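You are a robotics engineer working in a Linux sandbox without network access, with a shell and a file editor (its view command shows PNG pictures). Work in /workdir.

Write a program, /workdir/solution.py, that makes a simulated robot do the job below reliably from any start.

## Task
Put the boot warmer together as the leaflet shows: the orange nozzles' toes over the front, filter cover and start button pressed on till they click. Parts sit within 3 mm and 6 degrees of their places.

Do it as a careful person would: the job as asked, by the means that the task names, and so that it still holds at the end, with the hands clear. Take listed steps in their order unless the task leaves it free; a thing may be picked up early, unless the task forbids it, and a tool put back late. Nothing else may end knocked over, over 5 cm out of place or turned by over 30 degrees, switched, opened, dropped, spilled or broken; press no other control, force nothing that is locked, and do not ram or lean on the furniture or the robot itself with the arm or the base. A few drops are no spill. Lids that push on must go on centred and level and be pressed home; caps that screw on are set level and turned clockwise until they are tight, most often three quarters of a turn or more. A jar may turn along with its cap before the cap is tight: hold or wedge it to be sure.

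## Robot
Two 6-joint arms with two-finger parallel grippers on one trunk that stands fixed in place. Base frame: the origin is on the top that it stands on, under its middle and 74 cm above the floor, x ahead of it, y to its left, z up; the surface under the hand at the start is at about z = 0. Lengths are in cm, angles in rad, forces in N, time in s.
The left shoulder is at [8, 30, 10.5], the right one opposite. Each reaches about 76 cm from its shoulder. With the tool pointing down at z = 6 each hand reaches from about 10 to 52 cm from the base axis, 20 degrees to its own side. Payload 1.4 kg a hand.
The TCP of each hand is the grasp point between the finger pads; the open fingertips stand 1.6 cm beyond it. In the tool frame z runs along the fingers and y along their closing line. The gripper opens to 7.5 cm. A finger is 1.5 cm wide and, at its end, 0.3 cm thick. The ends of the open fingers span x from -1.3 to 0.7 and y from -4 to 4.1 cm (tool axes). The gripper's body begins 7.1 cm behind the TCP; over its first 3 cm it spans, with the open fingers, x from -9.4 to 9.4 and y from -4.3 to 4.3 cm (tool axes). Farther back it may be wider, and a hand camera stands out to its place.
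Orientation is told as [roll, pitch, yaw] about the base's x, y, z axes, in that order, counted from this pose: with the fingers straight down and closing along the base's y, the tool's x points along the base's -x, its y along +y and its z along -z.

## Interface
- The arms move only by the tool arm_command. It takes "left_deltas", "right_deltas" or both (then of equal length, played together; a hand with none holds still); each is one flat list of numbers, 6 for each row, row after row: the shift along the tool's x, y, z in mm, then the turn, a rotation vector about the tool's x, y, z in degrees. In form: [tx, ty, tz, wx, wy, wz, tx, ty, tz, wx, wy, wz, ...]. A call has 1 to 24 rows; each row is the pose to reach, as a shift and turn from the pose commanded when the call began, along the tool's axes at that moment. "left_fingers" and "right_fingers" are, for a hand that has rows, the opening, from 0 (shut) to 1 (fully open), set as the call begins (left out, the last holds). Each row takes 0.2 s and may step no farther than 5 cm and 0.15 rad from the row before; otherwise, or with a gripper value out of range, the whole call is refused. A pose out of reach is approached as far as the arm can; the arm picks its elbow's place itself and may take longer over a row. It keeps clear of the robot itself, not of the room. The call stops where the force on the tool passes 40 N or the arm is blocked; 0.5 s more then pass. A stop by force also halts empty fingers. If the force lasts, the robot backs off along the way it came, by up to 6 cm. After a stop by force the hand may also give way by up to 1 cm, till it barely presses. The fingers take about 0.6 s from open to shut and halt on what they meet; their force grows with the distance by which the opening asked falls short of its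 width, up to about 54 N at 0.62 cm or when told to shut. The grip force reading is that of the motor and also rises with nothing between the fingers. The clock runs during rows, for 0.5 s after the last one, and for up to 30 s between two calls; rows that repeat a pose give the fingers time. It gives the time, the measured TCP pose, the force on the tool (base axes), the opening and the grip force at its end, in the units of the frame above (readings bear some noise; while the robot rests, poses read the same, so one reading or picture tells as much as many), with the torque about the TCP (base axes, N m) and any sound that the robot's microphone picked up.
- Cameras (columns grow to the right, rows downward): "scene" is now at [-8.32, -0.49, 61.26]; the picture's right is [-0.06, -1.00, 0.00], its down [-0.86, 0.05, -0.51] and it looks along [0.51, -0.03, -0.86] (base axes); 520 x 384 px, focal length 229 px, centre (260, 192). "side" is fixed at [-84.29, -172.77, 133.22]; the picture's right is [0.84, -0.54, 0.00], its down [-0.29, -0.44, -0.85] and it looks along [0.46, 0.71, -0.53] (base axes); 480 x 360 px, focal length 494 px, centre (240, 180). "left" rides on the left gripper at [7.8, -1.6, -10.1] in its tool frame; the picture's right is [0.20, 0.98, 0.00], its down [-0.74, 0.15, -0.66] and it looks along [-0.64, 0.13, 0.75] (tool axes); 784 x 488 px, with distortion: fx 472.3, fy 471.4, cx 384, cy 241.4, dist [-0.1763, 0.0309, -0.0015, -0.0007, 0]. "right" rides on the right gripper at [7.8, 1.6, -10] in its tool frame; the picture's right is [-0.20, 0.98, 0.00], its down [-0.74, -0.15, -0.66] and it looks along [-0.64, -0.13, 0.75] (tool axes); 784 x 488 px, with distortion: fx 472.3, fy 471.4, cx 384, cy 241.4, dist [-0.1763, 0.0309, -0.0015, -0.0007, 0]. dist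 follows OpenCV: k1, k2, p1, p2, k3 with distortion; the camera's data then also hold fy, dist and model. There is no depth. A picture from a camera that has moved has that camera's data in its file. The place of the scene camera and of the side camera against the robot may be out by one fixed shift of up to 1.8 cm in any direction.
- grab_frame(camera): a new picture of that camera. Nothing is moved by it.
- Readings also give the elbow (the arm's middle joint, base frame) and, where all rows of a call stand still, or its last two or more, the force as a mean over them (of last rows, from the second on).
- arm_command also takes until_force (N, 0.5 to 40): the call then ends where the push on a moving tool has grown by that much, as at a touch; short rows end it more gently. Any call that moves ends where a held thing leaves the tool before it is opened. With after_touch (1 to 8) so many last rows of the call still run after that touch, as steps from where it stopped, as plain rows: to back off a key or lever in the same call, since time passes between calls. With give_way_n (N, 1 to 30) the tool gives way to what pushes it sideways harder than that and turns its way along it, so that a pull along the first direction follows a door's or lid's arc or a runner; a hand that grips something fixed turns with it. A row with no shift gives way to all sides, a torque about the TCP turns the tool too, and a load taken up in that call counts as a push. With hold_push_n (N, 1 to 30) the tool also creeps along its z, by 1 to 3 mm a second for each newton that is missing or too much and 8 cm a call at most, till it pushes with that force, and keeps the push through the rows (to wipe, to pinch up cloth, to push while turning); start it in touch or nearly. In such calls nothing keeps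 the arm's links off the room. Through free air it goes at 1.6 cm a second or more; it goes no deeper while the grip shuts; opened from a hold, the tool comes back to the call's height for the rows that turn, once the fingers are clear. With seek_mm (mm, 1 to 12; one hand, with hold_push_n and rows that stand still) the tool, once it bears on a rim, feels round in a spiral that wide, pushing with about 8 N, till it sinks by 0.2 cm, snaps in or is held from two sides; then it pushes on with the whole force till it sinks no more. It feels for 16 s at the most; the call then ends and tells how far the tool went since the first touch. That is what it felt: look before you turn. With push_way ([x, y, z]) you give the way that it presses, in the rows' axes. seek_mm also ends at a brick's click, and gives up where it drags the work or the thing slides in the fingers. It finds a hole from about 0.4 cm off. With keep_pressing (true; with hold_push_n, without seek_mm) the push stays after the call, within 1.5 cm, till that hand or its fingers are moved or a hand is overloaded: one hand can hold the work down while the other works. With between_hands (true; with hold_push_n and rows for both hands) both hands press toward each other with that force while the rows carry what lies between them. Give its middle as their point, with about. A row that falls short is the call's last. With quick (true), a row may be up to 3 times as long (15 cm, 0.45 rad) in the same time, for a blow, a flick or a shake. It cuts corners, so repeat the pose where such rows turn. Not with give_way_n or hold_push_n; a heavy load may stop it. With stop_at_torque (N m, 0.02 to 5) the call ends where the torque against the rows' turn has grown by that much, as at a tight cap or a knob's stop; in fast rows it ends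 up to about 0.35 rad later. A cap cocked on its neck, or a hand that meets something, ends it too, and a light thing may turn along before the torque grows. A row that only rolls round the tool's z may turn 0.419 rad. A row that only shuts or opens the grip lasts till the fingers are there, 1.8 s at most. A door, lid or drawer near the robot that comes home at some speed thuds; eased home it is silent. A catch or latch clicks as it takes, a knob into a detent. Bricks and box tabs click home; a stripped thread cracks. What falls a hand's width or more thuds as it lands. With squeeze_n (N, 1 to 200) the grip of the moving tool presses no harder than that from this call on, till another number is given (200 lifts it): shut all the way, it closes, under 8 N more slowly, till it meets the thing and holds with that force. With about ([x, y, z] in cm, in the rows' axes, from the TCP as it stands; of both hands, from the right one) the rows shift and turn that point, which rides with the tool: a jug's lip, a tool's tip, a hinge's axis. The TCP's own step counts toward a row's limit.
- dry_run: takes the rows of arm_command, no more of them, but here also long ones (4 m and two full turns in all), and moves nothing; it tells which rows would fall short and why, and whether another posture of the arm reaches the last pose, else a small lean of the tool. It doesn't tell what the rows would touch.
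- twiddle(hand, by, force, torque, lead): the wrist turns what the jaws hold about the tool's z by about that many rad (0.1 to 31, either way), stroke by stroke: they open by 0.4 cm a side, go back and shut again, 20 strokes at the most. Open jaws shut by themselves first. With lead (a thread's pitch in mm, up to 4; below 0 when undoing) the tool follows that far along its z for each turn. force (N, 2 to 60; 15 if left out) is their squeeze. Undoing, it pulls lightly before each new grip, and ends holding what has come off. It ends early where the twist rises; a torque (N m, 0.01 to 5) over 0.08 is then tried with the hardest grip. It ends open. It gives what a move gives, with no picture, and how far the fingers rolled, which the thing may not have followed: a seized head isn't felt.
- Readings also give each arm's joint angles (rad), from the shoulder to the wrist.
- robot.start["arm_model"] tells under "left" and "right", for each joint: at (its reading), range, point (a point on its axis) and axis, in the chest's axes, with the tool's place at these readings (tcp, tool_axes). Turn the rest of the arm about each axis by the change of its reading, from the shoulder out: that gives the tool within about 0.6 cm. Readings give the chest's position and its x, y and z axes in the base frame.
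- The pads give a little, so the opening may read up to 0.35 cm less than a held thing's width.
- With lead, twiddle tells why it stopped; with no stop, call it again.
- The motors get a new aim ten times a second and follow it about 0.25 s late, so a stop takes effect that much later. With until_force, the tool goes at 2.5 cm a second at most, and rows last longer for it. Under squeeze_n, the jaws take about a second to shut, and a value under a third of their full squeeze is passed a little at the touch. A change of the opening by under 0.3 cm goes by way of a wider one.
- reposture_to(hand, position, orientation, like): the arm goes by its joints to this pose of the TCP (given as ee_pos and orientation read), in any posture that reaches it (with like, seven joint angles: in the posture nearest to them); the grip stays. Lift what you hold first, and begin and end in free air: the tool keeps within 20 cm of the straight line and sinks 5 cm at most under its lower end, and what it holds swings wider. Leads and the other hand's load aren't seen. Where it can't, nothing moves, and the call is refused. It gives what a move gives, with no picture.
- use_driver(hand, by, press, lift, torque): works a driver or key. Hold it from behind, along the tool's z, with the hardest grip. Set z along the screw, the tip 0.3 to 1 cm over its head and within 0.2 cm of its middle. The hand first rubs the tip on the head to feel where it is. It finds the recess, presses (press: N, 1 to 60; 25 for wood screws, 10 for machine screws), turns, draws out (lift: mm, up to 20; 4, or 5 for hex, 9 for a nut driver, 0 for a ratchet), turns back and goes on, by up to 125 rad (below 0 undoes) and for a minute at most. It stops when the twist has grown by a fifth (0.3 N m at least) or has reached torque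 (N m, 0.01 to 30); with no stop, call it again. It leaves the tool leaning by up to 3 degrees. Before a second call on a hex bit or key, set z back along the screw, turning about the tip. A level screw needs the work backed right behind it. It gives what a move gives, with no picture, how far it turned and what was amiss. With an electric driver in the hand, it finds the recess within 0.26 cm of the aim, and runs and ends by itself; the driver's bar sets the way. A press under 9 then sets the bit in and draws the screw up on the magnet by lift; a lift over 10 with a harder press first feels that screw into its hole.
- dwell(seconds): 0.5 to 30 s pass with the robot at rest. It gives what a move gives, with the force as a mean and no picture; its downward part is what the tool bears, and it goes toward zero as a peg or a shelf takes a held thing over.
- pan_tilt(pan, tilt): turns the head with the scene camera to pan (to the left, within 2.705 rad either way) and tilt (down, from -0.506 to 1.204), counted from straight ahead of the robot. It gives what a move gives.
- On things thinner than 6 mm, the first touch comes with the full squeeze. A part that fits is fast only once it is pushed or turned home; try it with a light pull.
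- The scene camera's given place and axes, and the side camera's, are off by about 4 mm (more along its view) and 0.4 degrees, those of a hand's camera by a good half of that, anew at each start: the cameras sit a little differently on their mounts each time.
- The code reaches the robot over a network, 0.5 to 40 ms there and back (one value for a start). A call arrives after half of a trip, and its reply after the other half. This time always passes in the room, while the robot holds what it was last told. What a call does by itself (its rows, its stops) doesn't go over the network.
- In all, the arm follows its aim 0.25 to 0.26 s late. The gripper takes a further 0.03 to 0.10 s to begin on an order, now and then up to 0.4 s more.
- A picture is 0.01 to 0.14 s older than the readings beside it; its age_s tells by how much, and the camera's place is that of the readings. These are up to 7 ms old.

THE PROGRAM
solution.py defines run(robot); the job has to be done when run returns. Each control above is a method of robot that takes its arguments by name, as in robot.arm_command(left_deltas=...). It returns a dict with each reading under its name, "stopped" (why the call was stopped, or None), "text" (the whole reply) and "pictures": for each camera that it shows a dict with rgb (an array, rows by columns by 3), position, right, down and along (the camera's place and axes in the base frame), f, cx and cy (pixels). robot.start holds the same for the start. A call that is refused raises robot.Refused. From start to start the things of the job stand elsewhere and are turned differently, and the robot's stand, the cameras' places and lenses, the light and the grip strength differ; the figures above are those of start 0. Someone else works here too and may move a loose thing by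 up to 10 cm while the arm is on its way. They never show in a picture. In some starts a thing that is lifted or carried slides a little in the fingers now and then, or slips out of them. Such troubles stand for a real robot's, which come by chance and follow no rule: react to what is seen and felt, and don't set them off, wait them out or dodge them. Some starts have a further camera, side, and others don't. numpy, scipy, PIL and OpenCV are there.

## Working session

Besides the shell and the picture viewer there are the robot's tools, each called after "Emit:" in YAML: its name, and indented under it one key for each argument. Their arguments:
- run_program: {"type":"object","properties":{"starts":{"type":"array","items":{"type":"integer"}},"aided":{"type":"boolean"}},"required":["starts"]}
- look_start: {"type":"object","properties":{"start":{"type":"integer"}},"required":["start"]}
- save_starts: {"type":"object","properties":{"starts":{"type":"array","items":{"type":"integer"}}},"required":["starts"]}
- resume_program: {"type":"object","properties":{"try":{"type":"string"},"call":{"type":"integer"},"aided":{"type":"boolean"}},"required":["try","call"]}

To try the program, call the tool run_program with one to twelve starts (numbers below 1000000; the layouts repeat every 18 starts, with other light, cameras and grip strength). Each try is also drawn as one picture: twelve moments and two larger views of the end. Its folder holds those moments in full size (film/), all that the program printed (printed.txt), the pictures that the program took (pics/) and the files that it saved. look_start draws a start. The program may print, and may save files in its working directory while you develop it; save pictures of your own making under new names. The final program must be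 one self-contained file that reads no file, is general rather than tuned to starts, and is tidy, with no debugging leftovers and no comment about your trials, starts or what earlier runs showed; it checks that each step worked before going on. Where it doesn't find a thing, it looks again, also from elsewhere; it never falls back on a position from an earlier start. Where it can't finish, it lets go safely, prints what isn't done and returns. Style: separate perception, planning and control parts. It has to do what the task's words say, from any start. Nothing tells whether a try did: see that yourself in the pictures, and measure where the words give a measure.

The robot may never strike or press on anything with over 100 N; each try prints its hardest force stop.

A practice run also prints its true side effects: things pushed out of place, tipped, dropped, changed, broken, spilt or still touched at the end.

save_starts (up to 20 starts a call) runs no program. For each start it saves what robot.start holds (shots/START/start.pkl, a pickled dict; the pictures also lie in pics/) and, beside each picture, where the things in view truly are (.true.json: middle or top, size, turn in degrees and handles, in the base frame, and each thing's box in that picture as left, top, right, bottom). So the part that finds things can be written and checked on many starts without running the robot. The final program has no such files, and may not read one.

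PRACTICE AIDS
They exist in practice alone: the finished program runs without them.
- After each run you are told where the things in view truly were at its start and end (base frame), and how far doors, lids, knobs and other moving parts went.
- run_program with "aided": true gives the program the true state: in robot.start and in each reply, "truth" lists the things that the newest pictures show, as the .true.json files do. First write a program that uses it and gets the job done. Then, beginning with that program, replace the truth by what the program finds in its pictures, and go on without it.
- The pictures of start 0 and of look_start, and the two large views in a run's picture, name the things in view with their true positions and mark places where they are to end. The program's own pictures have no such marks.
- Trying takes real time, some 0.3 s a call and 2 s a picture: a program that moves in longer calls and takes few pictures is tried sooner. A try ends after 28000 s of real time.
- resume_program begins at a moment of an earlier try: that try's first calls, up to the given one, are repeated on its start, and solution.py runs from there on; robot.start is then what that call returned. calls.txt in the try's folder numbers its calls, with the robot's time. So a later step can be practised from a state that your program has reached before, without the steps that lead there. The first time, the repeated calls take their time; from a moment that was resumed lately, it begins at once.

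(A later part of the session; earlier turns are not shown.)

```bash
cd /workdir; cat src/40_planning.py
```

```text
# ======================================================================================
# Planning
# ======================================================================================

STANDOFF, LIFT, HOVER = 6.5, 3.5, 2.5
STOP_COST = 3.0


@dataclass
class Grasp:
    """A grip with one anchor and one tilt of the hand."""
    tool: np.ndarray  # the tool's pose in the thing's frame
    width: float
    wide: float       # opening with which to reach round the thing
    cost: float

    @property
    def loose(self):
        """Opening with which to let go of the thing."""
        return min(self.wide, self.width + 1.3)


def grasps_of(kind, room, step=10, fallen=False, astray=False):
    """The grasps, at tilts that many degrees apart, in which the thing stays clear of the gripper's body.

    What has fallen over may also be taken from its underside, and what lies astray by the spare anchors.
    """
    tilts = range(-180, 180, step) if fallen else range(-90, 91, step)
    grasps = [Grasp(shift(*anchor) @ hand_pose(grip.azimuth, tilt * DEG) @ shift(z=-grip.depth), grip.width,
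                    min(FULL_OPENING, grip.width + room),
                    norm(np.subtract(anchor, grip.anchors[0]) * (0.6, 0.6, 0.25)) + min(0.8 * ((tilt - 12) * DEG) ** 2, 2)
                    + 0.5 * (2.2 - min(room, FULL_OPENING - grip.width)))
              for grip in kind.grips for anchor in grip.anchors + grip.spares * astray for tilt in tilts]
    balls = LINK_BALLS[3]
    return [grasp for grasp in grasps if (kind.shape.distance(carry(grasp.tool, balls[:, :3])) - balls[:, 3]).min() > 0.3]


@dataclass
class Transfer:
    """One move of a part, to its slot or, where it needs another grasp first, to a pose on the table."""
    hand: Hand
    body: Body
    grasp: Grasp
    facing: np.ndarray  # the equivalent of the body's pose to which the grasp applies
    goal: np.ndarray
    slot: Slot
    cost: float

    def pick_pose(self):
        return self.body.pose() @ self.facing @ self.grasp.tool


class Planner:
    """Clearances, free paths, viewpoints and grasps, for the world as it is estimated."""

    LEAST_GAP, LEAST_SLACK = 0.15, 0.07
    GRASP_SETS = (2.2, 10), (1.1, 5)  # room round the part and step of the tilts: first the easy, then the narrow grasps
    JOINT_REACH = np.array([40.0, 40.0, 35.0, 22.0, 17.0, 10.0])

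    def __init__(self, world):
        self.world = world
        self.random = np.random.default_rng(0)
        self.imagined = []  # obstacles that are not there yet
        self.floor = 0.0    # raised while things may stand about unseen

    def seat(self, slot):
        return self.world.base.pose() @ slot.seat

    def misfit(self, body, slot):
        """How far a body is from sitting in a slot: aside, above its seat, and turned or leaning."""
        seats = self.seat(slot) @ (slot.kind.turns() if slot.kind.symmetry else np.eye(4)[None])
        errors = inverse(seats) @ body.pose()
        angle = norm(to_twist(errors)[:, 3:]).min() if slot.kind.symmetry else lean_of(errors[0])
        return norm(errors[0, :2, 3]), errors[0, 2, 3], angle

    def gaps(self, centres, radii, obstacles, cap):
        """Least distance of each row of balls from the obstacles, given as (shape, pose)."""
        least = np.full(len(centres), cap)
        middles = centres.mean(1)
        reaches = (norm(centres - middles[:, None]) + radii).max(1)
        for shape, placed in obstacles:
            back = inverse(placed)
            rows = np.nonzero(shape.box_distance(carry(back, middles)) - reaches < least)[0]
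            if len(rows):
                local = carry(back, centres[rows])
                distance = shape.box_distance(local) - radii
                close = distance < least[rows, None]
                distance[close] = shape.distance(local[close]) - np.broadcast_to(radii, close.shape)[close]
                least[rows] = np.minimum(least[rows], distance.min(1))
        return least

    def clearance(self, hand, q, opening, load=None, ignore=(), cap=4.0):
        """Least distance of the arm and its load (shape, pose in the tool) from all else, for rows of joints."""
        bodies = [body for body in self.world.bodies if body.parent is not hand and body not in ignore]
        obstacles = [(body.shape, body.pose()) for body in bodies] + self.imagined
        tool = hand.links(q)[3]
        centres, radii = hand.balls(q)
        fingers = np.vstack([np.vstack([skin, FINGER_TIP]) + (0, side * opening / 2, 0) for side, skin in FINGER_SKINS.items()])
        points = fingers if load is None else np.vstack([fingers, carry(load[1], load[0].skin)])
        points = carry(tool, points)
        upper, fore, wrist = np.cumsum([len(balls) for balls in LINK_BALLS[:3]])
        least = np.minimum((centres[..., 2] - radii)[:, upper:].min(1), points[..., 2].min(1)) - self.floor
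        shoulder = len(SHOULDER_BALLS)  # it hardly strays, so a gap there counts threefold
        least = np.minimum.reduce([least, 3 * self.gaps(centres[:, :shoulder], radii[:shoulder], obstacles, cap / 3),
                                   self.gaps(centres[:, shoulder:fore], radii[shoulder:fore], obstacles, cap),
                                   self.gaps(centres[:, fore:], radii[fore:], obstacles, cap),
                                   self.gaps(points, 0.0, obstacles, cap)])
        for leaflet in self.world.all_of(LEAFLET):
            wall = leaflet.shape.high[0] - 2
            least = np.minimum(least, wall - carry(inverse(leaflet.pose()), centres)[..., 0].max(1) - 2)
        ends = np.concatenate([centres[:, wrist:], points[:, ::5]], 1)
        end_radii = np.r_[radii[wrist:], np.zeros(ends.shape[1] - len(radii[wrist:]))]
        own = norm(ends[:, :, None] - centres[:, None, :upper]) - np.maximum(end_radii, 1.0)[:, None] - radii[:upper]
        other = self.world.other(hand)
        moving = np.vstack([np.column_stack(other.balls(other.q)), np.column_stack(other.fist(other.q))])
        foreign = np.vstack([POLE_BALLS, other.column(), moving])
        return np.minimum.reduce([least, own.min((1, 2)), self.ball_gap(ends, end_radii, self.feet()),
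                                  self.ball_gap(centres, radii, foreign) - 1.0, self.ball_gap(ends, end_radii, foreign) - 0.3,
                                  self.ball_gap(*hand.fist(q), moving) - 1.0])

    def feet(self):
        return np.vstack([POLE_BALLS[:1]] + [hand.foot() for hand in self.world.hands])

    @staticmethod
    def ball_gap(centres, radii, balls):
        distance = cdist(centres.reshape(-1, 3), balls[:, :3]) - balls[:, 3]
        return (distance.min(1).reshape(centres.shape[:2]) - radii).min(1)

    def clearance_now(self, hand, q, cap=4.0):
        """Clearance with the present opening and load."""
        load = (hand.held.shape, hand.held.local) if hand.held else None
        return self.clearance(hand, q, hand.opening, load, cap=cap)

    def segment(self, start, end, step=1.2):
        count = int(np.ceil(norm((end - start) * self.JOINT_REACH) / step)) + 1
        return np.linspace(start, end, max(count, 2))

    def path(self, hand, goal):
        """Corners of a free path in joint space, or None; near its ends it may be as tight as they are."""
        ends = np.array([hand.q, goal])
        room = self.clearance_now(hand, ends)
        if room[1] < 0:
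            return None

        def passes(q, margin):
            away = norm((q[:, None] - ends) * self.JOINT_REACH)
            needed = np.minimum(margin, (room - 0.15 - 0.1 * np.abs(room) + 0.08 * away).min(1))
            return self.clearance_now(hand, q, margin + 0.1) >= needed

        for margin, tries in ((3.5, 120), (2.2, 300), (1.2, 900)):
            paths = []
            while len(paths) < 3 and (corners := self.connect(hand, ends, lambda q: passes(q, margin), tries)):
                paths.append(self.shorten(corners, lambda q: passes(q, margin)))
                if self.length(paths[-1]) < 1.4 * self.length(ends) + 15:
                    break
            if paths:
                return min(paths, key=self.length)
        return None

    def length(self, corners):
        return norm(np.diff(corners, axis=0) * self.JOINT_REACH).sum()

    def connect(self, hand, ends, passes, tries):
        """Grows a random tree from either end until the two meet."""
        trees = [([end], [None]) for end in ends]

        def grow(tree, target):
            nodes, parents = tree
            nearest = int(np.argmin(norm((np.array(nodes) - target) * self.JOINT_REACH)))
            steps = self.segment(nodes[nearest], target)[1:]
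            reached = 0
            for chunk in np.split(steps, [4, 20]):
                free = passes(chunk) if len(chunk) else np.ones(0, bool)
                reached += int(np.cumprod(free).sum())
                if not free.all():
                    break
            for index in sorted({reached // 2, reached} - {0}):
                nodes.append(steps[index - 1])
                parents.append(nearest)
            return reached == len(steps)

        def branch(tree):
            nodes, parents = tree
            chain = [len(nodes) - 1]
            while parents[chain[-1]] is not None:
                chain.append(parents[chain[-1]])
            return [nodes[index] for index in chain]

        for number in range(tries):
            if grow(trees[number % 2], trees[1 - number % 2][0][-1]):
                return branch(trees[0])[::-1] + branch(trees[1])[1:]
            nodes = trees[number % 2][0]
            grow(trees[number % 2], self.sample(hand, nodes[self.random.integers(len(nodes))]))
        return None

    def sample(self, hand, near):
        """Random joint angles, mostly with the tool raised from where it is at the given ones."""
        kinematics = hand.kinematics
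        rise = self.random.normal((0, 0, 7), (3, 3, 4))
        q = kinematics.joints(shift(*rise) @ kinematics.tool(near) @ from_twist(np.r_[0, 0, 0, self.random.normal(0, 0.12, 3)]))
        if self.random.random() < 0.4 or np.isnan(q).any():
            q = near + self.random.normal((0, -0.25, 0, -0.1, 0, 0), 0.35)
        low = np.maximum(kinematics.low + self.LEAST_SLACK, [-np.inf, -0.8, 0.6, -np.inf, -np.inf, -np.inf])
        return np.clip(q, low, kinematics.high - self.LEAST_SLACK)

    def shorten(self, corners, passes):
        corners = list(corners)
        for number in range(24):
            if len(corners) == 2:
                break
            first, last = (0, len(corners) - 2) if number == 0 else np.sort(self.random.choice(len(corners) - 1, 2, replace=False))
            a, b = self.random.random(2) * (number % 2)
            start = corners[first] + a * (corners[first + 1] - corners[first])
            end = corners[last + 1] + b * (corners[last] - corners[last + 1])
            if passes(self.segment(start, end)).all():
                corners[first + 1:last + 1] = [start, end] if number % 2 else []
        return corners

    def posture_cost(self, hand, tools):
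        """Joint readings for tool poses and their awkwardness, which is infinite out of reach."""
        q = hand.joints(tools)
        slack = np.minimum(hand.kinematics.slack(q), hand.kinematics.slack(q + hand.bend(q, hand.errors)) + 0.03)
        cost = 12 * np.maximum(0.25 - slack, 0) ** 2 + 0.5 * (q[..., 4] - np.pi / 2) ** 2 + 0.1 * q[..., 5] ** 2
        cost += 1.5 * np.maximum(1.1 - q[..., 2], 0) ** 2
        for barred in hand.barred:
            cost += 4 * np.exp(-(norm(q - barred) / 0.2) ** 2)
        return q, np.where((slack > self.LEAST_SLACK) & (q[..., 1] > -0.9), cost, np.inf)

    def views(self, hand, target, distance):
        """Ways for the hand's camera to see a point past the fingers: joints, cost, side, tilt and eye.

        It costs more to see it from another distance or toward the picture's edge; the arm is not to swing behind the robot.
        """
        ahead = np.arctan2(*(target - hand.kinematics.origin)[1::-1])
        sides, tilts, ranges = box(np.arange(-90, 91, 15) * DEG, np.arange(-20, 61, 10) * DEG, (0.8, 1.0, 1.25, 1.6)).T
        ways = box((0, -0.28, 0.28, -0.55, 0.55), (-0.2, -0.38), [1])
        rays = distance * ranges[:, None] * unit(ways)[:, None]
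        tools = shift(*target) @ hand_pose(ahead + sides, tilts) @ pose(position=-carry(hand.camera.local, rays))
        q, cost = self.posture_cost(hand, tools)
        cost += np.maximum(ranges, ranges ** -2) + 3 * norm(ways - ways[0])[:, None]
        cost[np.abs(q[..., 0]) > 1.6] = np.inf
        eyes = (tools @ hand.camera.local)[..., :3, 3]
        return q.reshape(-1, 6), cost.ravel(), np.tile(sides, len(ways)), np.tile(tilts, len(ways)), eyes.reshape(-1, 3)

    def in_sight(self, hand, eye, points, subject):
        """The share of the points that neither the other arm nor a thing, but for the subject, hides."""
        other = self.world.other(hand)
        balls = np.vstack([POLE_BALLS, other.column(), np.column_stack(other.balls(other.q))])
        rays = points - eye
        along = np.clip((balls[:, :3] - eye) @ rays.T / (rays * rays).sum(1), 0, 1)
        shown = (norm(eye + along[..., None] * rays - balls[:, None, :3]) > balls[:, 3:]).all(0)
        for thing in other.fingers() + [body for body in self.world.bodies if body is not subject]:
            back = inverse(thing.pose())
            shown &= ~thing.shape.hides(carry(back, eye), carry(back, points))
        return shown.mean()

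    def best_view(self, hand, q, cost, eyes, points, subject, margin):
        """The cheapest of the views that is free and shows the points, or None."""
        best, least = None, np.inf
        for index in np.argsort(cost)[:np.isfinite(cost).sum()]:
            if cost[index] >= least:
                break
            if self.clearance_now(hand, q[index, None], margin + 1)[0] > margin:
                shown = self.in_sight(hand, eyes[index], points, subject)
                if shown > 0.3 and cost[index] + 4 * (1 - shown) < least:
                    best, least = q[index], cost[index] + 4 * (1 - shown)
        return best

    def viewpoint(self, hand, target, distance, subject=None, side=0.0, tilt=25 * DEG, margin=4.0):
        """Joints at which the hand's camera sees a point; side and tilt are wishes."""
        q, cost, sides, tilts, eyes = self.views(hand, target, distance)
        cost += (sides - side) ** 2 + (tilts - tilt) ** 2
        return self.best_view(hand, q, cost, eyes, target + ring(1.5, 0, corners=6), subject, margin)

    def cross_view(self, hand, body):
        """Joints at which the hand's camera sees a body from above, across the line of sight of the other hand's."""
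        target = body.pose()[:3, 3]
        q, cost, _, _, eyes = self.views(hand, target, 26)
        sight = unit(target - self.world.other(hand).camera.pose()[:3, 3])
        rays = unit(target - eyes)
        cost = 0.4 * cost + 2 * (rays @ sight) ** 2 + 8 * (rays[:, 2] + 0.55) ** 2
        return self.best_view(hand, q, cost, eyes, carry(body.pose(), body.shape.skin), body, 3.0)

    @staticmethod
    def nudge(hand, body, retry):
        """How far to aim beside a slot at each retry: first along the line of sight, which is judged worst."""
        x, y = 0.15 * unit((body.middle() - hand.camera.pose()[:3, 3])[:2])
        return np.array([(0, 0), (x, y), (-x, -y), (-y, x), (y, -x)][retry % 5])

    def station_costs(self, hand, body, grasps, poses, rise, placing):
        """Cost of taking a body from each pose (or of leaving it there) with each grasp."""
        costs = np.full((len(grasps), len(poses)), np.inf)
        for number, grasp in enumerate(grasps):
            tools = poses @ grasp.tool
            level = np.nonzero((np.abs(tools[:, 2, 1]) < (0.6 if body.kind.symmetry else 0.2)) & (tools[:, 2, 2] < 0.05))[0]
            empty = [tools[level] @ shift(z=-back) for back in (0, STANDOFF / 2, STANDOFF)]
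            laden = [shift(z=height) @ tools[level] for height in (1.2, rise / 2 + 0.6, rise)]
            q, cost = self.posture_cost(hand, np.array(empty + laden))
            cost = cost.max(0, initial=0)
            usable = np.isfinite(cost)
            if not usable.any():
                continue
            opening = (grasp.loose if placing else grasp.wide) + 0.4
            gaps = self.clearance(hand, q[:, usable].reshape(-1, 6), opening, None, [body], 2.5).reshape(6, -1)
            if not placing:
                gaps[0] = np.minimum(gaps[0], self.clearance(hand, q[0, usable], grasp.width, None, [body], 0.5))
            tight = 2.5 * np.maximum(1.3 - gaps[1:].min(0), 0) ** 2 + 0.3 * (2.5 - gaps[2]) ** 2
            costs[number, level[usable]] = np.where(gaps.min(0) > self.LEAST_GAP, cost[usable] + tight, np.inf)
        return costs

    def slot_costs(self, body, grasps, slot):
        """Poses in which a body fills a slot, and the costs by hand, grasp and pose."""
        poses, rise = self.seat(slot) @ shift(z=slot.drop) @ slot.kind.turns(), slot.depth + slot.hurdle + HOVER
        return poses, np.array([self.station_costs(hand, body, grasps, poses, rise, True) for hand in self.world.hands])

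    def pick_costs(self, body, grasps, placed):
        poses = placed @ body.kind.equivalents()
        return np.array([self.station_costs(hand, body, grasps, poses, LIFT, False) for hand in self.world.hands])

    def hardest_slot(self, slots, bodies):
        """The slot that would be hardest to reach once the others are filled."""
        def cost(slot):
            self.imagined = [(other.kind.shape, self.seat(other)) for other in slots if other is not slot]
            grasps = grasps_of(slot.kind, 2.2, 15)
            costs = self.slot_costs(next(body for body in bodies if body.kind is slot.kind), grasps, slot)[1].min(2)
            self.imagined = []
            return np.minimum(costs.min(1), 20).sum()
        return max(slots, key=cost) if len(slots) > 1 else slots[0]

    def transfer(self, bodies, slot, aversion):
        """The best next move toward filling a slot with one of the bodies; None if there is none."""
        options = []
        for room, step in self.GRASP_SETS:
            if min((option.cost for option in options), default=np.inf) > 2:
                options += self.direct_moves(bodies, grasps_of(slot.kind, room, step), slot, aversion)
        for room, step in self.GRASP_SETS:
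            if min(option.cost for option in options) > 6:
                options += [self.detour(body, room, step, slot, aversion) for body in bodies]
        best = min(options, key=lambda option: option.cost)
        return best if np.isfinite(best.cost) else None

    def direct_moves(self, bodies, grasps, slot, aversion):
        goals, place = self.slot_costs(bodies[0], grasps, slot)
        return [self.best_move(body, grasps, place, goals, slot, aversion) for body in bodies]

    def make_room(self, body, aversion):
        """A move that takes the nearest loose part away from a body that is hemmed in, or None."""
        def gap(other):
            return self.gaps(carry(body.pose(), body.shape.skin)[None], 0.0, [(other.shape, other.pose())], 9.0)[0]
        loose = [other for other in self.world.bodies if other.kind.grips and other.parent is None and other is not body]
        for other in sorted(loose, key=gap):
            if gap(other) < 7:
                move = self.detour(other, 1.4, 10, None, aversion)
                if np.isfinite(move.cost):
                    return move
        return None

    def best_move(self, body, grasps, onward, goals, slot, aversion):
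        """The cheapest pick, given the onward costs by hand, grasp and goal."""
        pick = self.pick_costs(body, grasps, body.pose())
        extra = [[grasp.cost + aversion(hand, body, grasp) for grasp in grasps] for hand in self.world.hands]
        total = pick.min(2) + onward.min(2) + extra
        h, g = np.unravel_index(np.argmin(total), total.shape)
        return Transfer(self.world.hands[h], body, grasps[g], body.kind.equivalents()[np.argmin(pick[h, g])],
                        goals[np.argmin(onward[h, g])], slot, total[h, g])

    def elbow_room(self, body, points, cap):
        """Least distance of each row of points from the other things and from the robot's feet."""
        obstacles = [(other.shape, other.pose()) for other in self.world.bodies if other is not body]
        return np.minimum(self.gaps(points, 0.0, obstacles, cap), self.ball_gap(points, 0.0, self.feet()) - 3)

    def free_spots(self, body):
        """Places on the table with room round them, a few within easy reach of either arm and of both."""
        spots = box(np.arange(12, 48, 1.5), np.arange(-42, 43, 1.5), [1.0])
        room = self.elbow_room(body, spots[:, None], 10.0)
        room = np.where(room > 4.0, room + self.random.normal(0, 0.3, len(room)), -np.inf)
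        left, right = (np.abs(norm(spots - hand.kinematics.origin) - 32) for hand in self.world.hands)
        chosen = []
        for stretch in (np.maximum(left, right), left, right) * 2:
            best = np.argmax(room - 0.3 * stretch)
            if np.isfinite(room[best]):
                chosen.append(spots[best] * [1, 1, 0])
                room[norm(spots - chosen[-1]) < 9] = -np.inf
        return chosen

    def stops(self, body, rests):
        """Poses in which a body can be set down in these ways."""
        kind, stops = body.kind, []
        for spot, rest in itertools.product(self.free_spots(body), rests):
            yaws = np.arange(0, 360, 360 if kind.symmetry == 0 and abs(rest[2, 2]) > 0.99 else 30) * DEG
            stops.extend(shift(*spot) @ turn("z", yaws) @ rest)
        return [stop for stop in stops if self.elbow_room(body, carry(stop, kind.shape.skin)[None], 3.0)[0] > 1.5]

    def detour(self, body, room, step, slot, aversion):
        """The first move of the cheapest way to the slot (if any) that sets the body down for a new grasp."""
        kind, fallen = body.kind, lean_of(body.pose()) > 1.0
        grasps = grasps_of(kind, room, step, fallen, astray=body.parent is not None or bool(fallen and room < 2))
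        own = np.array([grasp.cost for grasp in grasps])
        stops = self.stops(body, kind.rests() if fallen else kind.rests()[:1])
        if not stops:
            return Transfer(None, body, None, None, None, None, np.inf)
        goals = (np.array(stops)[:, None] @ kind.turns()).reshape(-1, 4, 4)
        costs = np.array([self.station_costs(hand, body, grasps, goals, LIFT, False) for hand in self.world.hands])
        at_stop = costs.reshape(2, len(grasps), len(stops), -1).min(3)
        to_go = direct = self.slot_costs(body, grasps, slot)[1].min(2) if slot else np.zeros((2, len(grasps)))
        for _ in range(2):
            from_stop = STOP_COST + (at_stop + (to_go + own)[..., None]).min((0, 1))
            to_go = np.minimum(direct, (at_stop + from_stop).min(2))
        return self.best_move(body, grasps, costs + np.repeat(from_stop, len(kind.turns())), goals, None, aversion)

    def onward(self, transfer, slots):
        """The best goal for a held part as it now sits in the fingers: one of the slots, else the table."""
        hand, body = transfer.hand, transfer.body
        grasp = replace(transfer.grasp, tool=inverse(body.local))
        options = [(slot, self.seat(slot) @ body.kind.turns()) for slot in slots if slot.kind is body.kind]
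        if stops := self.stops(body, body.kind.rests()):
            options.append((None, (np.array(stops)[:, None] @ body.kind.turns()).reshape(-1, 4, 4)))
        moves = []
        for slot, goals in options:
            rise = slot.depth + slot.hurdle + HOVER if slot else LIFT
            costs = self.station_costs(hand, body, [grasp], shift(z=0.7) @ goals, rise, True)[0]
            costs += 0 if slot else 6 + 4 * lean_of(goals)
            moves.append(replace(transfer, grasp=grasp, goal=goals[np.argmin(costs)], slot=slot, cost=costs.min()))
        best = min(moves, key=lambda move: move.cost, default=None)
        return best if best and np.isfinite(best.cost) else None

    def press_pose(self, body, aversion):
        """The hand, and its pose in a part's frame, that presses the middle of its top with shut fingers."""
        azimuths, tilts, _ = box(np.arange(0, 360, 15) * DEG, np.arange(10, 61, 10) * DEG, [0]).T
        tools = shift(z=body.shape.high[2]) @ hand_pose(azimuths, tilts) @ shift(*-FINGER_TIP[1])
        options = []
        for hand in self.world.hands:
            q, cost = self.posture_cost(hand, np.array([shift(z=height) @ body.pose() @ tools for height in (0, LIFT)]))
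            for index in np.nonzero(np.isfinite(cost.max(0)))[0]:
                gap = self.clearance(hand, q[:, index], 0.0, None, [body], 2.0).min()
                reach = norm(hand.kinematics.tool(q[0, index])[:2, 3] - hand.kinematics.origin[:2])
                total = cost[:, index].max() + tilts[index] ** 2 + (2 - gap) ** 2 + reach / 50 + aversion(hand, body, None)
                options += [(total, hand, tools[index])] if gap > self.LEAST_GAP else []
        return min(options, key=lambda option: option[0])[1:] if options else None

    def way_out(self, hand):
        """A pose that the tool reaches on a straight line out of a tight spot, or None."""
        here, best, most = hand.pose(), None, -np.inf
        for up, back in ((4, 0), (0, 5), (3, 3), (2, 0)):
            end = shift(z=up) @ here @ shift(z=-back)
            q = hand.joints(between(here, end, np.linspace(0.15, 1, 6)))
            if hand.kinematics.slack(q).min() > 0 and (room := self.clearance_now(hand, q, 1.5).sum()) > most:
                best, most = end, room
        return best
```

```bash
cd /workdir; cat src/50_control.py; sed -n 1,235p src/20_models.py
```

```text
# ======================================================================================
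# Control
# ======================================================================================

class Setback(Exception):
    """Something did not go as planned; the job looks again and goes on from what it finds."""


class Impasse(Exception):
    """The job cannot go on."""


class Arm:
    """Moves one hand to true poses and keeps its estimate up to date."""

    ROWS_PER_CALL, LONGEST_ROW, WIDEST_ROW = 24, 3.5, 0.12
    STIFFNESS = np.array([80.0, 80.0, 80.0, 10.0, 10.0, 10.0])  # of the joints, in N m per rad
    PARKED = np.array([-0.45, -0.6, 1.8, 0.5, np.pi / 2, 0.0])
    SQUEEZE = 40

    def __init__(self, robot, hand, planner):
        self.robot, self.hand, self.planner, self.name = robot, hand, planner, hand.name
        self.aim = hand.read_pose

    def run(self, aims, opening=None):
        """Runs rows given as poses of the kind that the motors read."""
        options = {"squeeze_n": self.SQUEEZE} if opening == 0 else {}
        if opening is not None:
            options[self.name + "_fingers"] = float(np.clip(opening / FULL_OPENING, 0, 1))
        for first in range(0, len(aims), self.ROWS_PER_CALL):
            chunk = np.array(aims[first:first + self.ROWS_PER_CALL])
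            rows = to_twist(inverse(self.aim) @ chunk) * np.repeat([10, 1 / DEG], 3)
            reply = self.robot.arm_command(**{self.name + "_deltas": rows.ravel().tolist()}, **options)
            narrowed = self.hand.opening - reply[self.name + "_opening"]
            self.hand.update(self.hand.pose_in(reply))
            self.hand.opening = reply[self.name + "_opening"]
            self.planner.world.hear(self.hand, str(reply.get("heard")))
            short = "out of reach" in reply["text"]
            self.aim = self.hand.read_pose if short or reply["stopped"] else chunk[-1]
            if short and norm(chunk[-1, :3, 3] - self.aim[:3, 3]) > 1.0:
                self.hand.barred.append(np.nan_to_num(self.hand.kinematics.joints(chunk[-1])))
            dbg.moved(self, reply, len(chunk), options)  #dbg
            if reply["stopped"]:
                raise Setback(f"the {self.name} arm was {reply['stopped']}")
            if self.hand.held and opening is None and narrowed > 0.8:
                raise Setback(f"the {self.hand.held.kind.name} has slipped in the fingers")

    def rows_to(self, aim, step):
        change = to_twist(inverse(self.aim) @ aim)
        count = int(max(norm(change[:3]) / step, norm(change[3:]) / (0.05 * step))) + 1
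        return list(between(self.aim, aim, np.arange(1, count + 1) / count))

    def joints_for(self, goal):
        q = self.hand.joints(goal)
        if self.hand.kinematics.slack(q) < -0.02:
            raise Setback(f"the {self.name} arm cannot reach that far")
        return q

    def expect(self, goal, tolerance):
        """Makes sure that the tool has got near a true pose."""
        if norm(goal[:3, 3] - self.hand.pose()[:3, 3]) > tolerance:
            self.relax()
            raise Setback(f"the {self.name} arm was held up")

    def glide(self, goal, step=1.2, tolerance=1.5):
        """Moves the tool straight to a true pose, allowing for how the arm trails its aim now."""
        rows = self.rows_to(self.hand.kinematics.tool(self.joints_for(goal)) @ inverse(self.hand.read_pose) @ self.aim, step)
        self.run(rows + rows[-1:])
        self.expect(goal, tolerance)

    def settle(self, goal, tolerance, point=np.zeros(3), tries=3):
        """Repeats a move until the joints' friction has left a point of the tool within the tolerance."""
        for _ in range(tries):
            now = self.hand.pose()
            distance = norm((carry(goal, point) - carry(now, point)) * [1, 1, 0.5])
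            if distance < tolerance and norm(to_twist(inverse(now) @ goal)[3:]) < 0.8 * DEG + tolerance / 10:
                break
            self.glide(goal)
            if self.strained():
                self.relax()
                raise Setback(f"the {self.name} arm has met something")

    def travel(self, goal, opening=None):
        """Follows a free path to joint angles, the slower the tighter it is."""
        self.hand.opening = opening or self.hand.opening
        corners = self.planner.path(self.hand, goal)
        if corners is None:
            raise Setback(f"the {self.name} arm finds no free path")
        q = np.vstack([self.planner.segment(*pair, step=0.25) for pair in zip(corners, corners[1:])])
        tools = self.hand.kinematics.tool(q)
        steps = np.repeat(np.clip(self.planner.clearance_now(self.hand, q[::6]), 0.8, self.LONGEST_ROW), 6)[1:len(q)]
        changes = to_twist(inverse(tools[:-1]) @ tools[1:])
        progress = np.cumsum(np.maximum(norm(changes[:, :3]), norm(changes[:, 3:]) * self.LONGEST_ROW / self.WIDEST_ROW) / steps)
        marks = np.linspace(0, progress[-1], int(progress[-1]) + 2)[1:]
        rows = list(tools[1:][np.minimum(np.searchsorted(progress, marks), len(progress) - 1)])
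        self.run(self.rows_to(rows[0], 2.4) + rows[1:] + rows[-1:], opening)
        self.expect(self.hand.links(goal)[3], 2.5)

    def rise(self):
        """First move, before anything is known: up and back from the table."""
        start, origin = self.hand.read_pose, self.hand.kinematics.origin
        outward = unit((start[:3, 3] - origin) * [1, 1, 0])
        self.run(self.rows_to(shift(z=2.5) @ start, 1.5))
        high = shift(*origin[:2], 26) @ shift(*33 * outward) @ hand_pose(np.arctan2(*outward[1::-1]), 40 * DEG)
        self.run(self.rows_to(high, 2.0))

    def back_off(self):
        """Leaves a tight spot on a straight line."""
        if self.planner.clearance_now(self.hand, self.hand.q[None])[0] < 1.0:
            goal = self.planner.way_out(self.hand)
            if goal is not None:
                self.relax()
                self.glide(goal, 0.8)

    def park(self):
        if norm(self.hand.q - self.PARKED) > 0.15:
            self.back_off()
            self.travel(self.PARKED)

    def grip(self, opening):
        self.run([self.aim] * 3, opening)

    def strained(self):
        """Whether the tool trails its aim by more than friction and weight account for."""
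        lag = to_twist(inverse(self.aim) @ self.hand.read_pose)
        return norm(lag[:3]) > 1.1 or norm(lag[3:]) > 2.2 * DEG

    def relax(self):
        """Takes the aim back to where the tool is, if it pushes on something."""
        if self.strained():
            self.run(self.rows_to(self.hand.read_pose, 1.0))

    def push(self, force, point):
        """Sets the soft joints to press a point of the tool straight down with that force."""
        kinematics = self.hand.kinematics
        heights = carry(kinematics.tool(self.hand.q + 1e-4 * np.eye(7, 6)), point[None])[:, 0, 2]
        levers = (heights[:6] - heights[6]) / 1e-4 / 100
        rows = self.rows_to(kinematics.tool(self.hand.q - force * levers / self.STIFFNESS), 0.6)
        self.run(rows + rows[-1:])


# ======================================================================================
# Models of the parts and of the robot
# ======================================================================================

def ring(radius, z, x=0.0, y=0.0, corners=40):
    angle = np.arange(corners) * 2 * np.pi / corners
    return np.c_[x + radius * np.cos(angle), y + radius * np.sin(angle), np.full(corners, z)]


def lathe(profile, x=0.0, y=0.0, corners=40):
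    return np.vstack([ring(radius, z, x, y, corners) for radius, z in profile])


def box(xs, ys, zs):
    return np.array(list(itertools.product(xs, ys, zs)), float)


def rounded(points, radius):
    """Corners of the hull of balls about the points."""
    around, rise = np.meshgrid((np.arange(12) + 0.5) * np.pi / 6, (np.arange(6) - 2.5) * np.pi / 6)
    ball = np.stack([np.cos(around) * np.cos(rise), np.sin(around) * np.cos(rise), np.sin(rise)], -1)
    return (points[:, None] + radius * ball.reshape(-1, 3) / np.cos(np.pi / 12) ** 2).reshape(-1, 3)


def rectangle(xs, ys, z):
    """Loop that runs counter-clockwise seen from above."""
    return np.array([(xs[0], ys[0], z), (xs[1], ys[0], z), (xs[1], ys[1], z), (xs[0], ys[1], z)])


def spread(starts, ends, gap):
    """Evenly spaced samples on line segments: segment index, point and step."""
    counts = np.maximum(1, np.round(norm(ends - starts) / gap)).astype(int)
    index = np.repeat(np.arange(len(starts)), counts)
    rank = np.arange(len(index)) - np.repeat(np.cumsum(counts) - counts, counts) + 0.5
    steps = ((ends - starts) / counts[:, None])[index]
    return index, starts[index] + steps * rank[:, None], steps


def thin_out(points, cell):
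    return points[np.unique(np.round(points / cell), axis=0, return_index=True)[1]]


@dataclass
class Piece:
    """Convex piece of a shape; the corners of a sharp one show as edges in pictures."""
    corners: np.ndarray
    sharp: bool = False
    is_round: bool = False


@dataclass
class Mark:
    """Closed line on a piece: the rim of a hole or a printed figure.

    shade is 1 if the side to the left of the line is darker, -1 if lighter, 0 if unknown.
    width is that of the figure, which a picture has to resolve.
    """
    loop: np.ndarray
    normal: np.ndarray
    piece: int = 0
    shade: int = 1
    width: float = np.inf


class Shape:
    """Convex pieces with marks on them, sampled along every edge that can show in a picture."""

    def __init__(self, pieces, marks=(), gap=0.3):
        self.pieces, self.planes, rows = pieces, [], []
        for number, piece in enumerate(pieces):
            hull = ConvexHull(piece.corners)
            normals = hull.equations[:, :3]
            self.planes.append(np.unique(hull.equations.round(4), axis=0))
            face, corner = np.nonzero(hull.neighbors > np.arange(len(normals))[:, None])
            other = hull.neighbors[face, corner]
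            flatness = (normals[face] * normals[other]).sum(1)
            ends = [piece.corners[hull.simplices[face, (corner + k) % 3]] for k in (1, 2)]
            edge, points, steps = spread(*ends, gap)
            row = (points, steps, normals[face][edge], normals[other][edge], (flatness[edge] < 0.5) & piece.sharp,
                   np.full(len(edge), number), np.zeros(len(edge)), np.full(len(edge), np.inf))
            rows.append([column[flatness[edge] < 0.99999] for column in row])
        for mark in marks:
            edge, points, steps = spread(mark.loop, np.roll(mark.loop, -1, 0), gap)
            normals = np.broadcast_to(mark.normal, mark.loop.shape)[edge]
            rows.append((points, steps, normals, normals, np.ones(len(edge), bool),
                         *(np.full(len(edge), value) for value in (mark.piece, mark.shade, mark.width))))
        (self.points, self.steps, self.normal_a, self.normal_b, self.drawn, self.piece_of,
         self.shade, self.width) = (np.concatenate(column) for column in zip(*rows))
        bounds = np.array([(piece.corners.min(0), piece.corners.max(0)) for piece in pieces])
        self.centres, self.halves = bounds.mean(1), (bounds[:, 1] - bounds[:, 0]) / 2
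        self.low, self.high = bounds[:, 0].min(0), bounds[:, 1].max(0)
        self.middle, self.radius = (self.low + self.high) / 2, norm(self.high - self.low) / 2
        self.skin = thin_out(self.points, max(0.7, self.radius / 4))
        self.templates = {}

    def outline(self, eye, finest):
        """Indices of the samples that the eye sees as silhouette or as drawn edges no finer than that."""
        rays = unit(eye - self.points)
        a, b = (rays * self.normal_a).sum(1), (rays * self.normal_b).sum(1)
        facing = np.maximum(a, b)
        drawn = self.drawn & (facing > 0.12) & (self.width * np.maximum(facing, 0.12) > finest)
        shown = np.nonzero(((a > 0) != (b > 0)) | drawn)[0]
        return shown[~self.hides(eye, self.points[shown], own_piece=self.piece_of[shown])]

    def hides(self, eye, points, grow=-0.03, own_piece=None):
        """Which points the shape, grown by a margin, hides from the eye."""
        rays = points - eye
        hidden = np.zeros(len(points), bool)
        for number, (planes, centre, half) in enumerate(zip(self.planes, self.centres, self.halves)):
            along = np.clip(rays @ (centre - eye) / (rays * rays).sum(1), 0, 1)
            near = (norm(eye + rays * along[:, None] - centre) < norm(half) + abs(grow)) & ~hidden
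            if own_piece is not None:
                near &= own_piece != number
            if near.any():
                slope = rays[near] @ planes[:, :3].T
                cut = (grow - planes[:, :3] @ eye - planes[:, 3]) / np.where(np.abs(slope) < 1e-9, 1e-9, slope)
                enters = np.where(slope < 0, cut, 0).max(1, initial=0)
                hidden[near] = enters < np.where(slope >= 0, cut, 1).min(1, initial=1)
        return hidden

    def template(self, sector, level, count=48):
        """Evenly spread samples of the outline seen from a direction given in steps of 10 degrees."""
        if (sector, level) not in self.templates:
            around, rise = sector * 10 * DEG, level * 10 * DEG
            way = np.array([np.cos(around) * np.cos(rise), np.sin(around) * np.cos(rise), np.sin(rise)])
            shown = self.outline(self.middle + 60 * way, finest=0.5)
            length = np.cumsum(norm(np.cross(self.steps[shown], way)))
            self.templates[sector, level] = shown[np.searchsorted(length, (np.arange(count) + 0.5) / count * length[-1])]
        return self.templates[sector, level]

    def distance(self, points):
        """Signed distance of points from the pieces; if anything, it is told too short."""
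        nearest = np.full(points.shape[:-1], np.inf)
        for piece, planes, centre, half in zip(self.pieces, self.planes, self.centres, self.halves):
            offset = np.abs(points - centre)
            beyond = offset - half
            if piece.is_round:
                beyond = np.stack([norm(offset[..., :2]) - half[0], beyond[..., 2]], -1)
            distance = norm(np.maximum(beyond, 0)) + np.minimum(beyond.max(-1), 0)
            if len(planes) < 12:
                distance = np.maximum(distance, (points @ planes[:, :3].T + planes[:, 3]).max(-1))
            nearest = np.minimum(nearest, distance)
        return nearest

    def box_distance(self, points):
        """Signed distance of points from the box that encloses the whole shape."""
        beyond = np.abs(points - self.middle) - (self.high - self.low) / 2
        return norm(np.maximum(beyond, 0)) + np.minimum(beyond.max(-1), 0)


def mouth(radius, x=0.0, shade=1):
    """Rim of a hole in a thing's underside."""
    return Mark(ring(radius, 0, x)[::-1], -UP, shade=shade)


def turned_piece(profile, x=0.0, y=0.0, sharp=False):
    return Piece(lathe(profile, x, y), sharp, is_round=True)


TABLE = (-3, 66), (-72, 72)
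DECK, PAN_FLOOR, BLOCK_TOP, SPIGOT_TOP, PEG_TOP, NECK = 5.0, 0.4, 6.8, 7.2, 5.9, 1.8
GREY_LENGTH, BLACK_LENGTH, BARREL, SOCKET = 10.34, 7.3, 2.0, 1.75
PITCH = 7.2
SPIGOTS = [(number * PITCH, 4.2) for number in (-1.5, -0.5, 0.5, 1.5)]
FILTER_WELL, CEDAR_WELL, BLOCK, PEG = (-9.1, -4.8), (-4.7, -4.8), (-7.0, -4.8), (9.5, -5.0)


def base_shape():
    """The warmer's base; its front, with the wells and the button's peg, faces -y."""
    housing = rounded(box((-14.35, 14.35), (-8.35, 8.35), (0.35, DECK - 0.65)), 0.63)
    pieces = [Piece(housing), Piece(box((-11.5, -2.5), (-7.0, -2.6), (DECK, BLOCK_TOP)), sharp=True),
              turned_piece([(0.4, DECK), (0.4, PEG_TOP)], *PEG, sharp=True)]
    marks = [Mark(ring(1.68, BLOCK_TOP, *FILTER_WELL), UP, 1), Mark(ring(1.28, BLOCK_TOP, *CEDAR_WELL), UP, 1)]
    for x, y in SPIGOTS:
        marks.append(Mark(ring(1.28, SPIGOT_TOP, x, y), UP, len(pieces)))
        pieces.append(turned_piece([(1.62, DECK), (1.62, SPIGOT_TOP - 0.6), (1.33, SPIGOT_TOP)], x, y))
    return Shape(pieces, marks)


def pan_shape():
    length, width, wall, height = 14.0, 2.8, 0.25, 1.56
    boxes = [box((-length, length), (-width, width), (0, PAN_FLOOR))]
    for side in (1, -1):
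        boxes.append(box((-length, length), (side * width, side * (width - wall)), (0, height)))
        boxes.append(box((side * length, side * (length - wall)), (-width, width), (0, height)))
    holes = [Mark(ring(1.73, PAN_FLOOR, x), UP, shade=0) for x, _ in SPIGOTS]
    return Shape([Piece(corners) for corners in boxes], holes + [mouth(1.73, x, shade=0) for x, _ in SPIGOTS])


def tube_shape(length):
    neck = [(1.63, length - NECK), (1.63, length - 0.45), (1.31, length)]
    return Shape([turned_piece([(BARREL, 0), (BARREL, length - NECK)]), turned_piece(neck)],
                 [Mark(ring(1.29, length), UP, 1), mouth(SOCKET)])


def teal_shape():
    profile = np.array([(BARREL, 0), (BARREL, 3.2), (1.39, 6.0), (0.98, 6.67), (0.7, 6.8)])
    stripes = []
    for z, shade in itertools.product((3.7, 4.4, 5.1), (1, -1)):
        z -= 0.09 * shade
        loop = ring(np.interp(z, profile[:, 1], profile[:, 0]), z)
        stripes.append(Mark(loop, unit(loop * [1, 1, 0]) + 0.2 * UP, shade=shade, width=0.18))
    return Shape([turned_piece(profile)], stripes + [mouth(SOCKET)])


def orange_shape():
    """The boot nozzle; its toe points along -y."""
    side = [(1.97, 2.87), (1.93, 5.55), (1.39, 6.13), (-1.23, 6.32), (-4.46, 5.48), (-4.52, 4.25), (-1.98, 2.87)]
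    head = np.array([(x, y, z) for y, z in side for x in (-1.76, 1.76)])
    return Shape([turned_piece([(BARREL, 0), (BARREL, 2.9)]), Piece(head)], [mouth(SOCKET)])


def button_shape():
    profile = [(1.36, 0), (1.41, 0.05), (1.41, 1.41), (1.34, 1.6), (1.23, 1.69), (1.08, 1.72)]
    return Shape([turned_piece(profile)], [mouth(0.5)], gap=0.2)


def cover_shape():
    slots = [Mark(rectangle((x - 0.15, x + 0.15), (-1.75, 1.75), 3.8), UP, width=0.3)
             for x in 0.9 * np.arange(-4, 5)]
    rim = Mark(rectangle((-4.6, 4.6), (-2.3, 2.3), 0)[::-1], -UP, shade=0)
    return Shape([Piece(box((-4.93, 4.93), (-2.635, 2.635), (0, 3.78)), sharp=True)], slots + [rim])


def finger_pieces(side, opening=0.0):
    """Tip, root and rack of the finger that lies toward side * y of the tool."""
    knee = [(0.65, 0.74, -1.18), (0.65, 0, -1.18), (-2.95, 0.07, -1.18), (-2.95, 0.5, -1.18)]
    tip = [(0.62, 0, 1.52), (0.62, 0.28, 1.52), (-0.61, 0, 1.48), (-0.61, 0.15, 1.48)]
    root = [(0.6, 2.35, -4.9), (0.65, 2.4, -6.3), (0.65, 0.3, -6.3), (-7.7, 0.4, -6.5), (-7.7, 1.0, -6.5),
            (-1.5, 2.4, -6.5)]
    rack = box((-7.0, 0.8), (-3.9 if side < 0 else 0.0, 2.3), (-8.0, -6.4 if side < 0 else -7.0))
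    return [Piece((np.array(corners) + (0, opening / 2, 0)) * [1, side, 1]) for corners in (tip + knee, knee + root, rack)]
```

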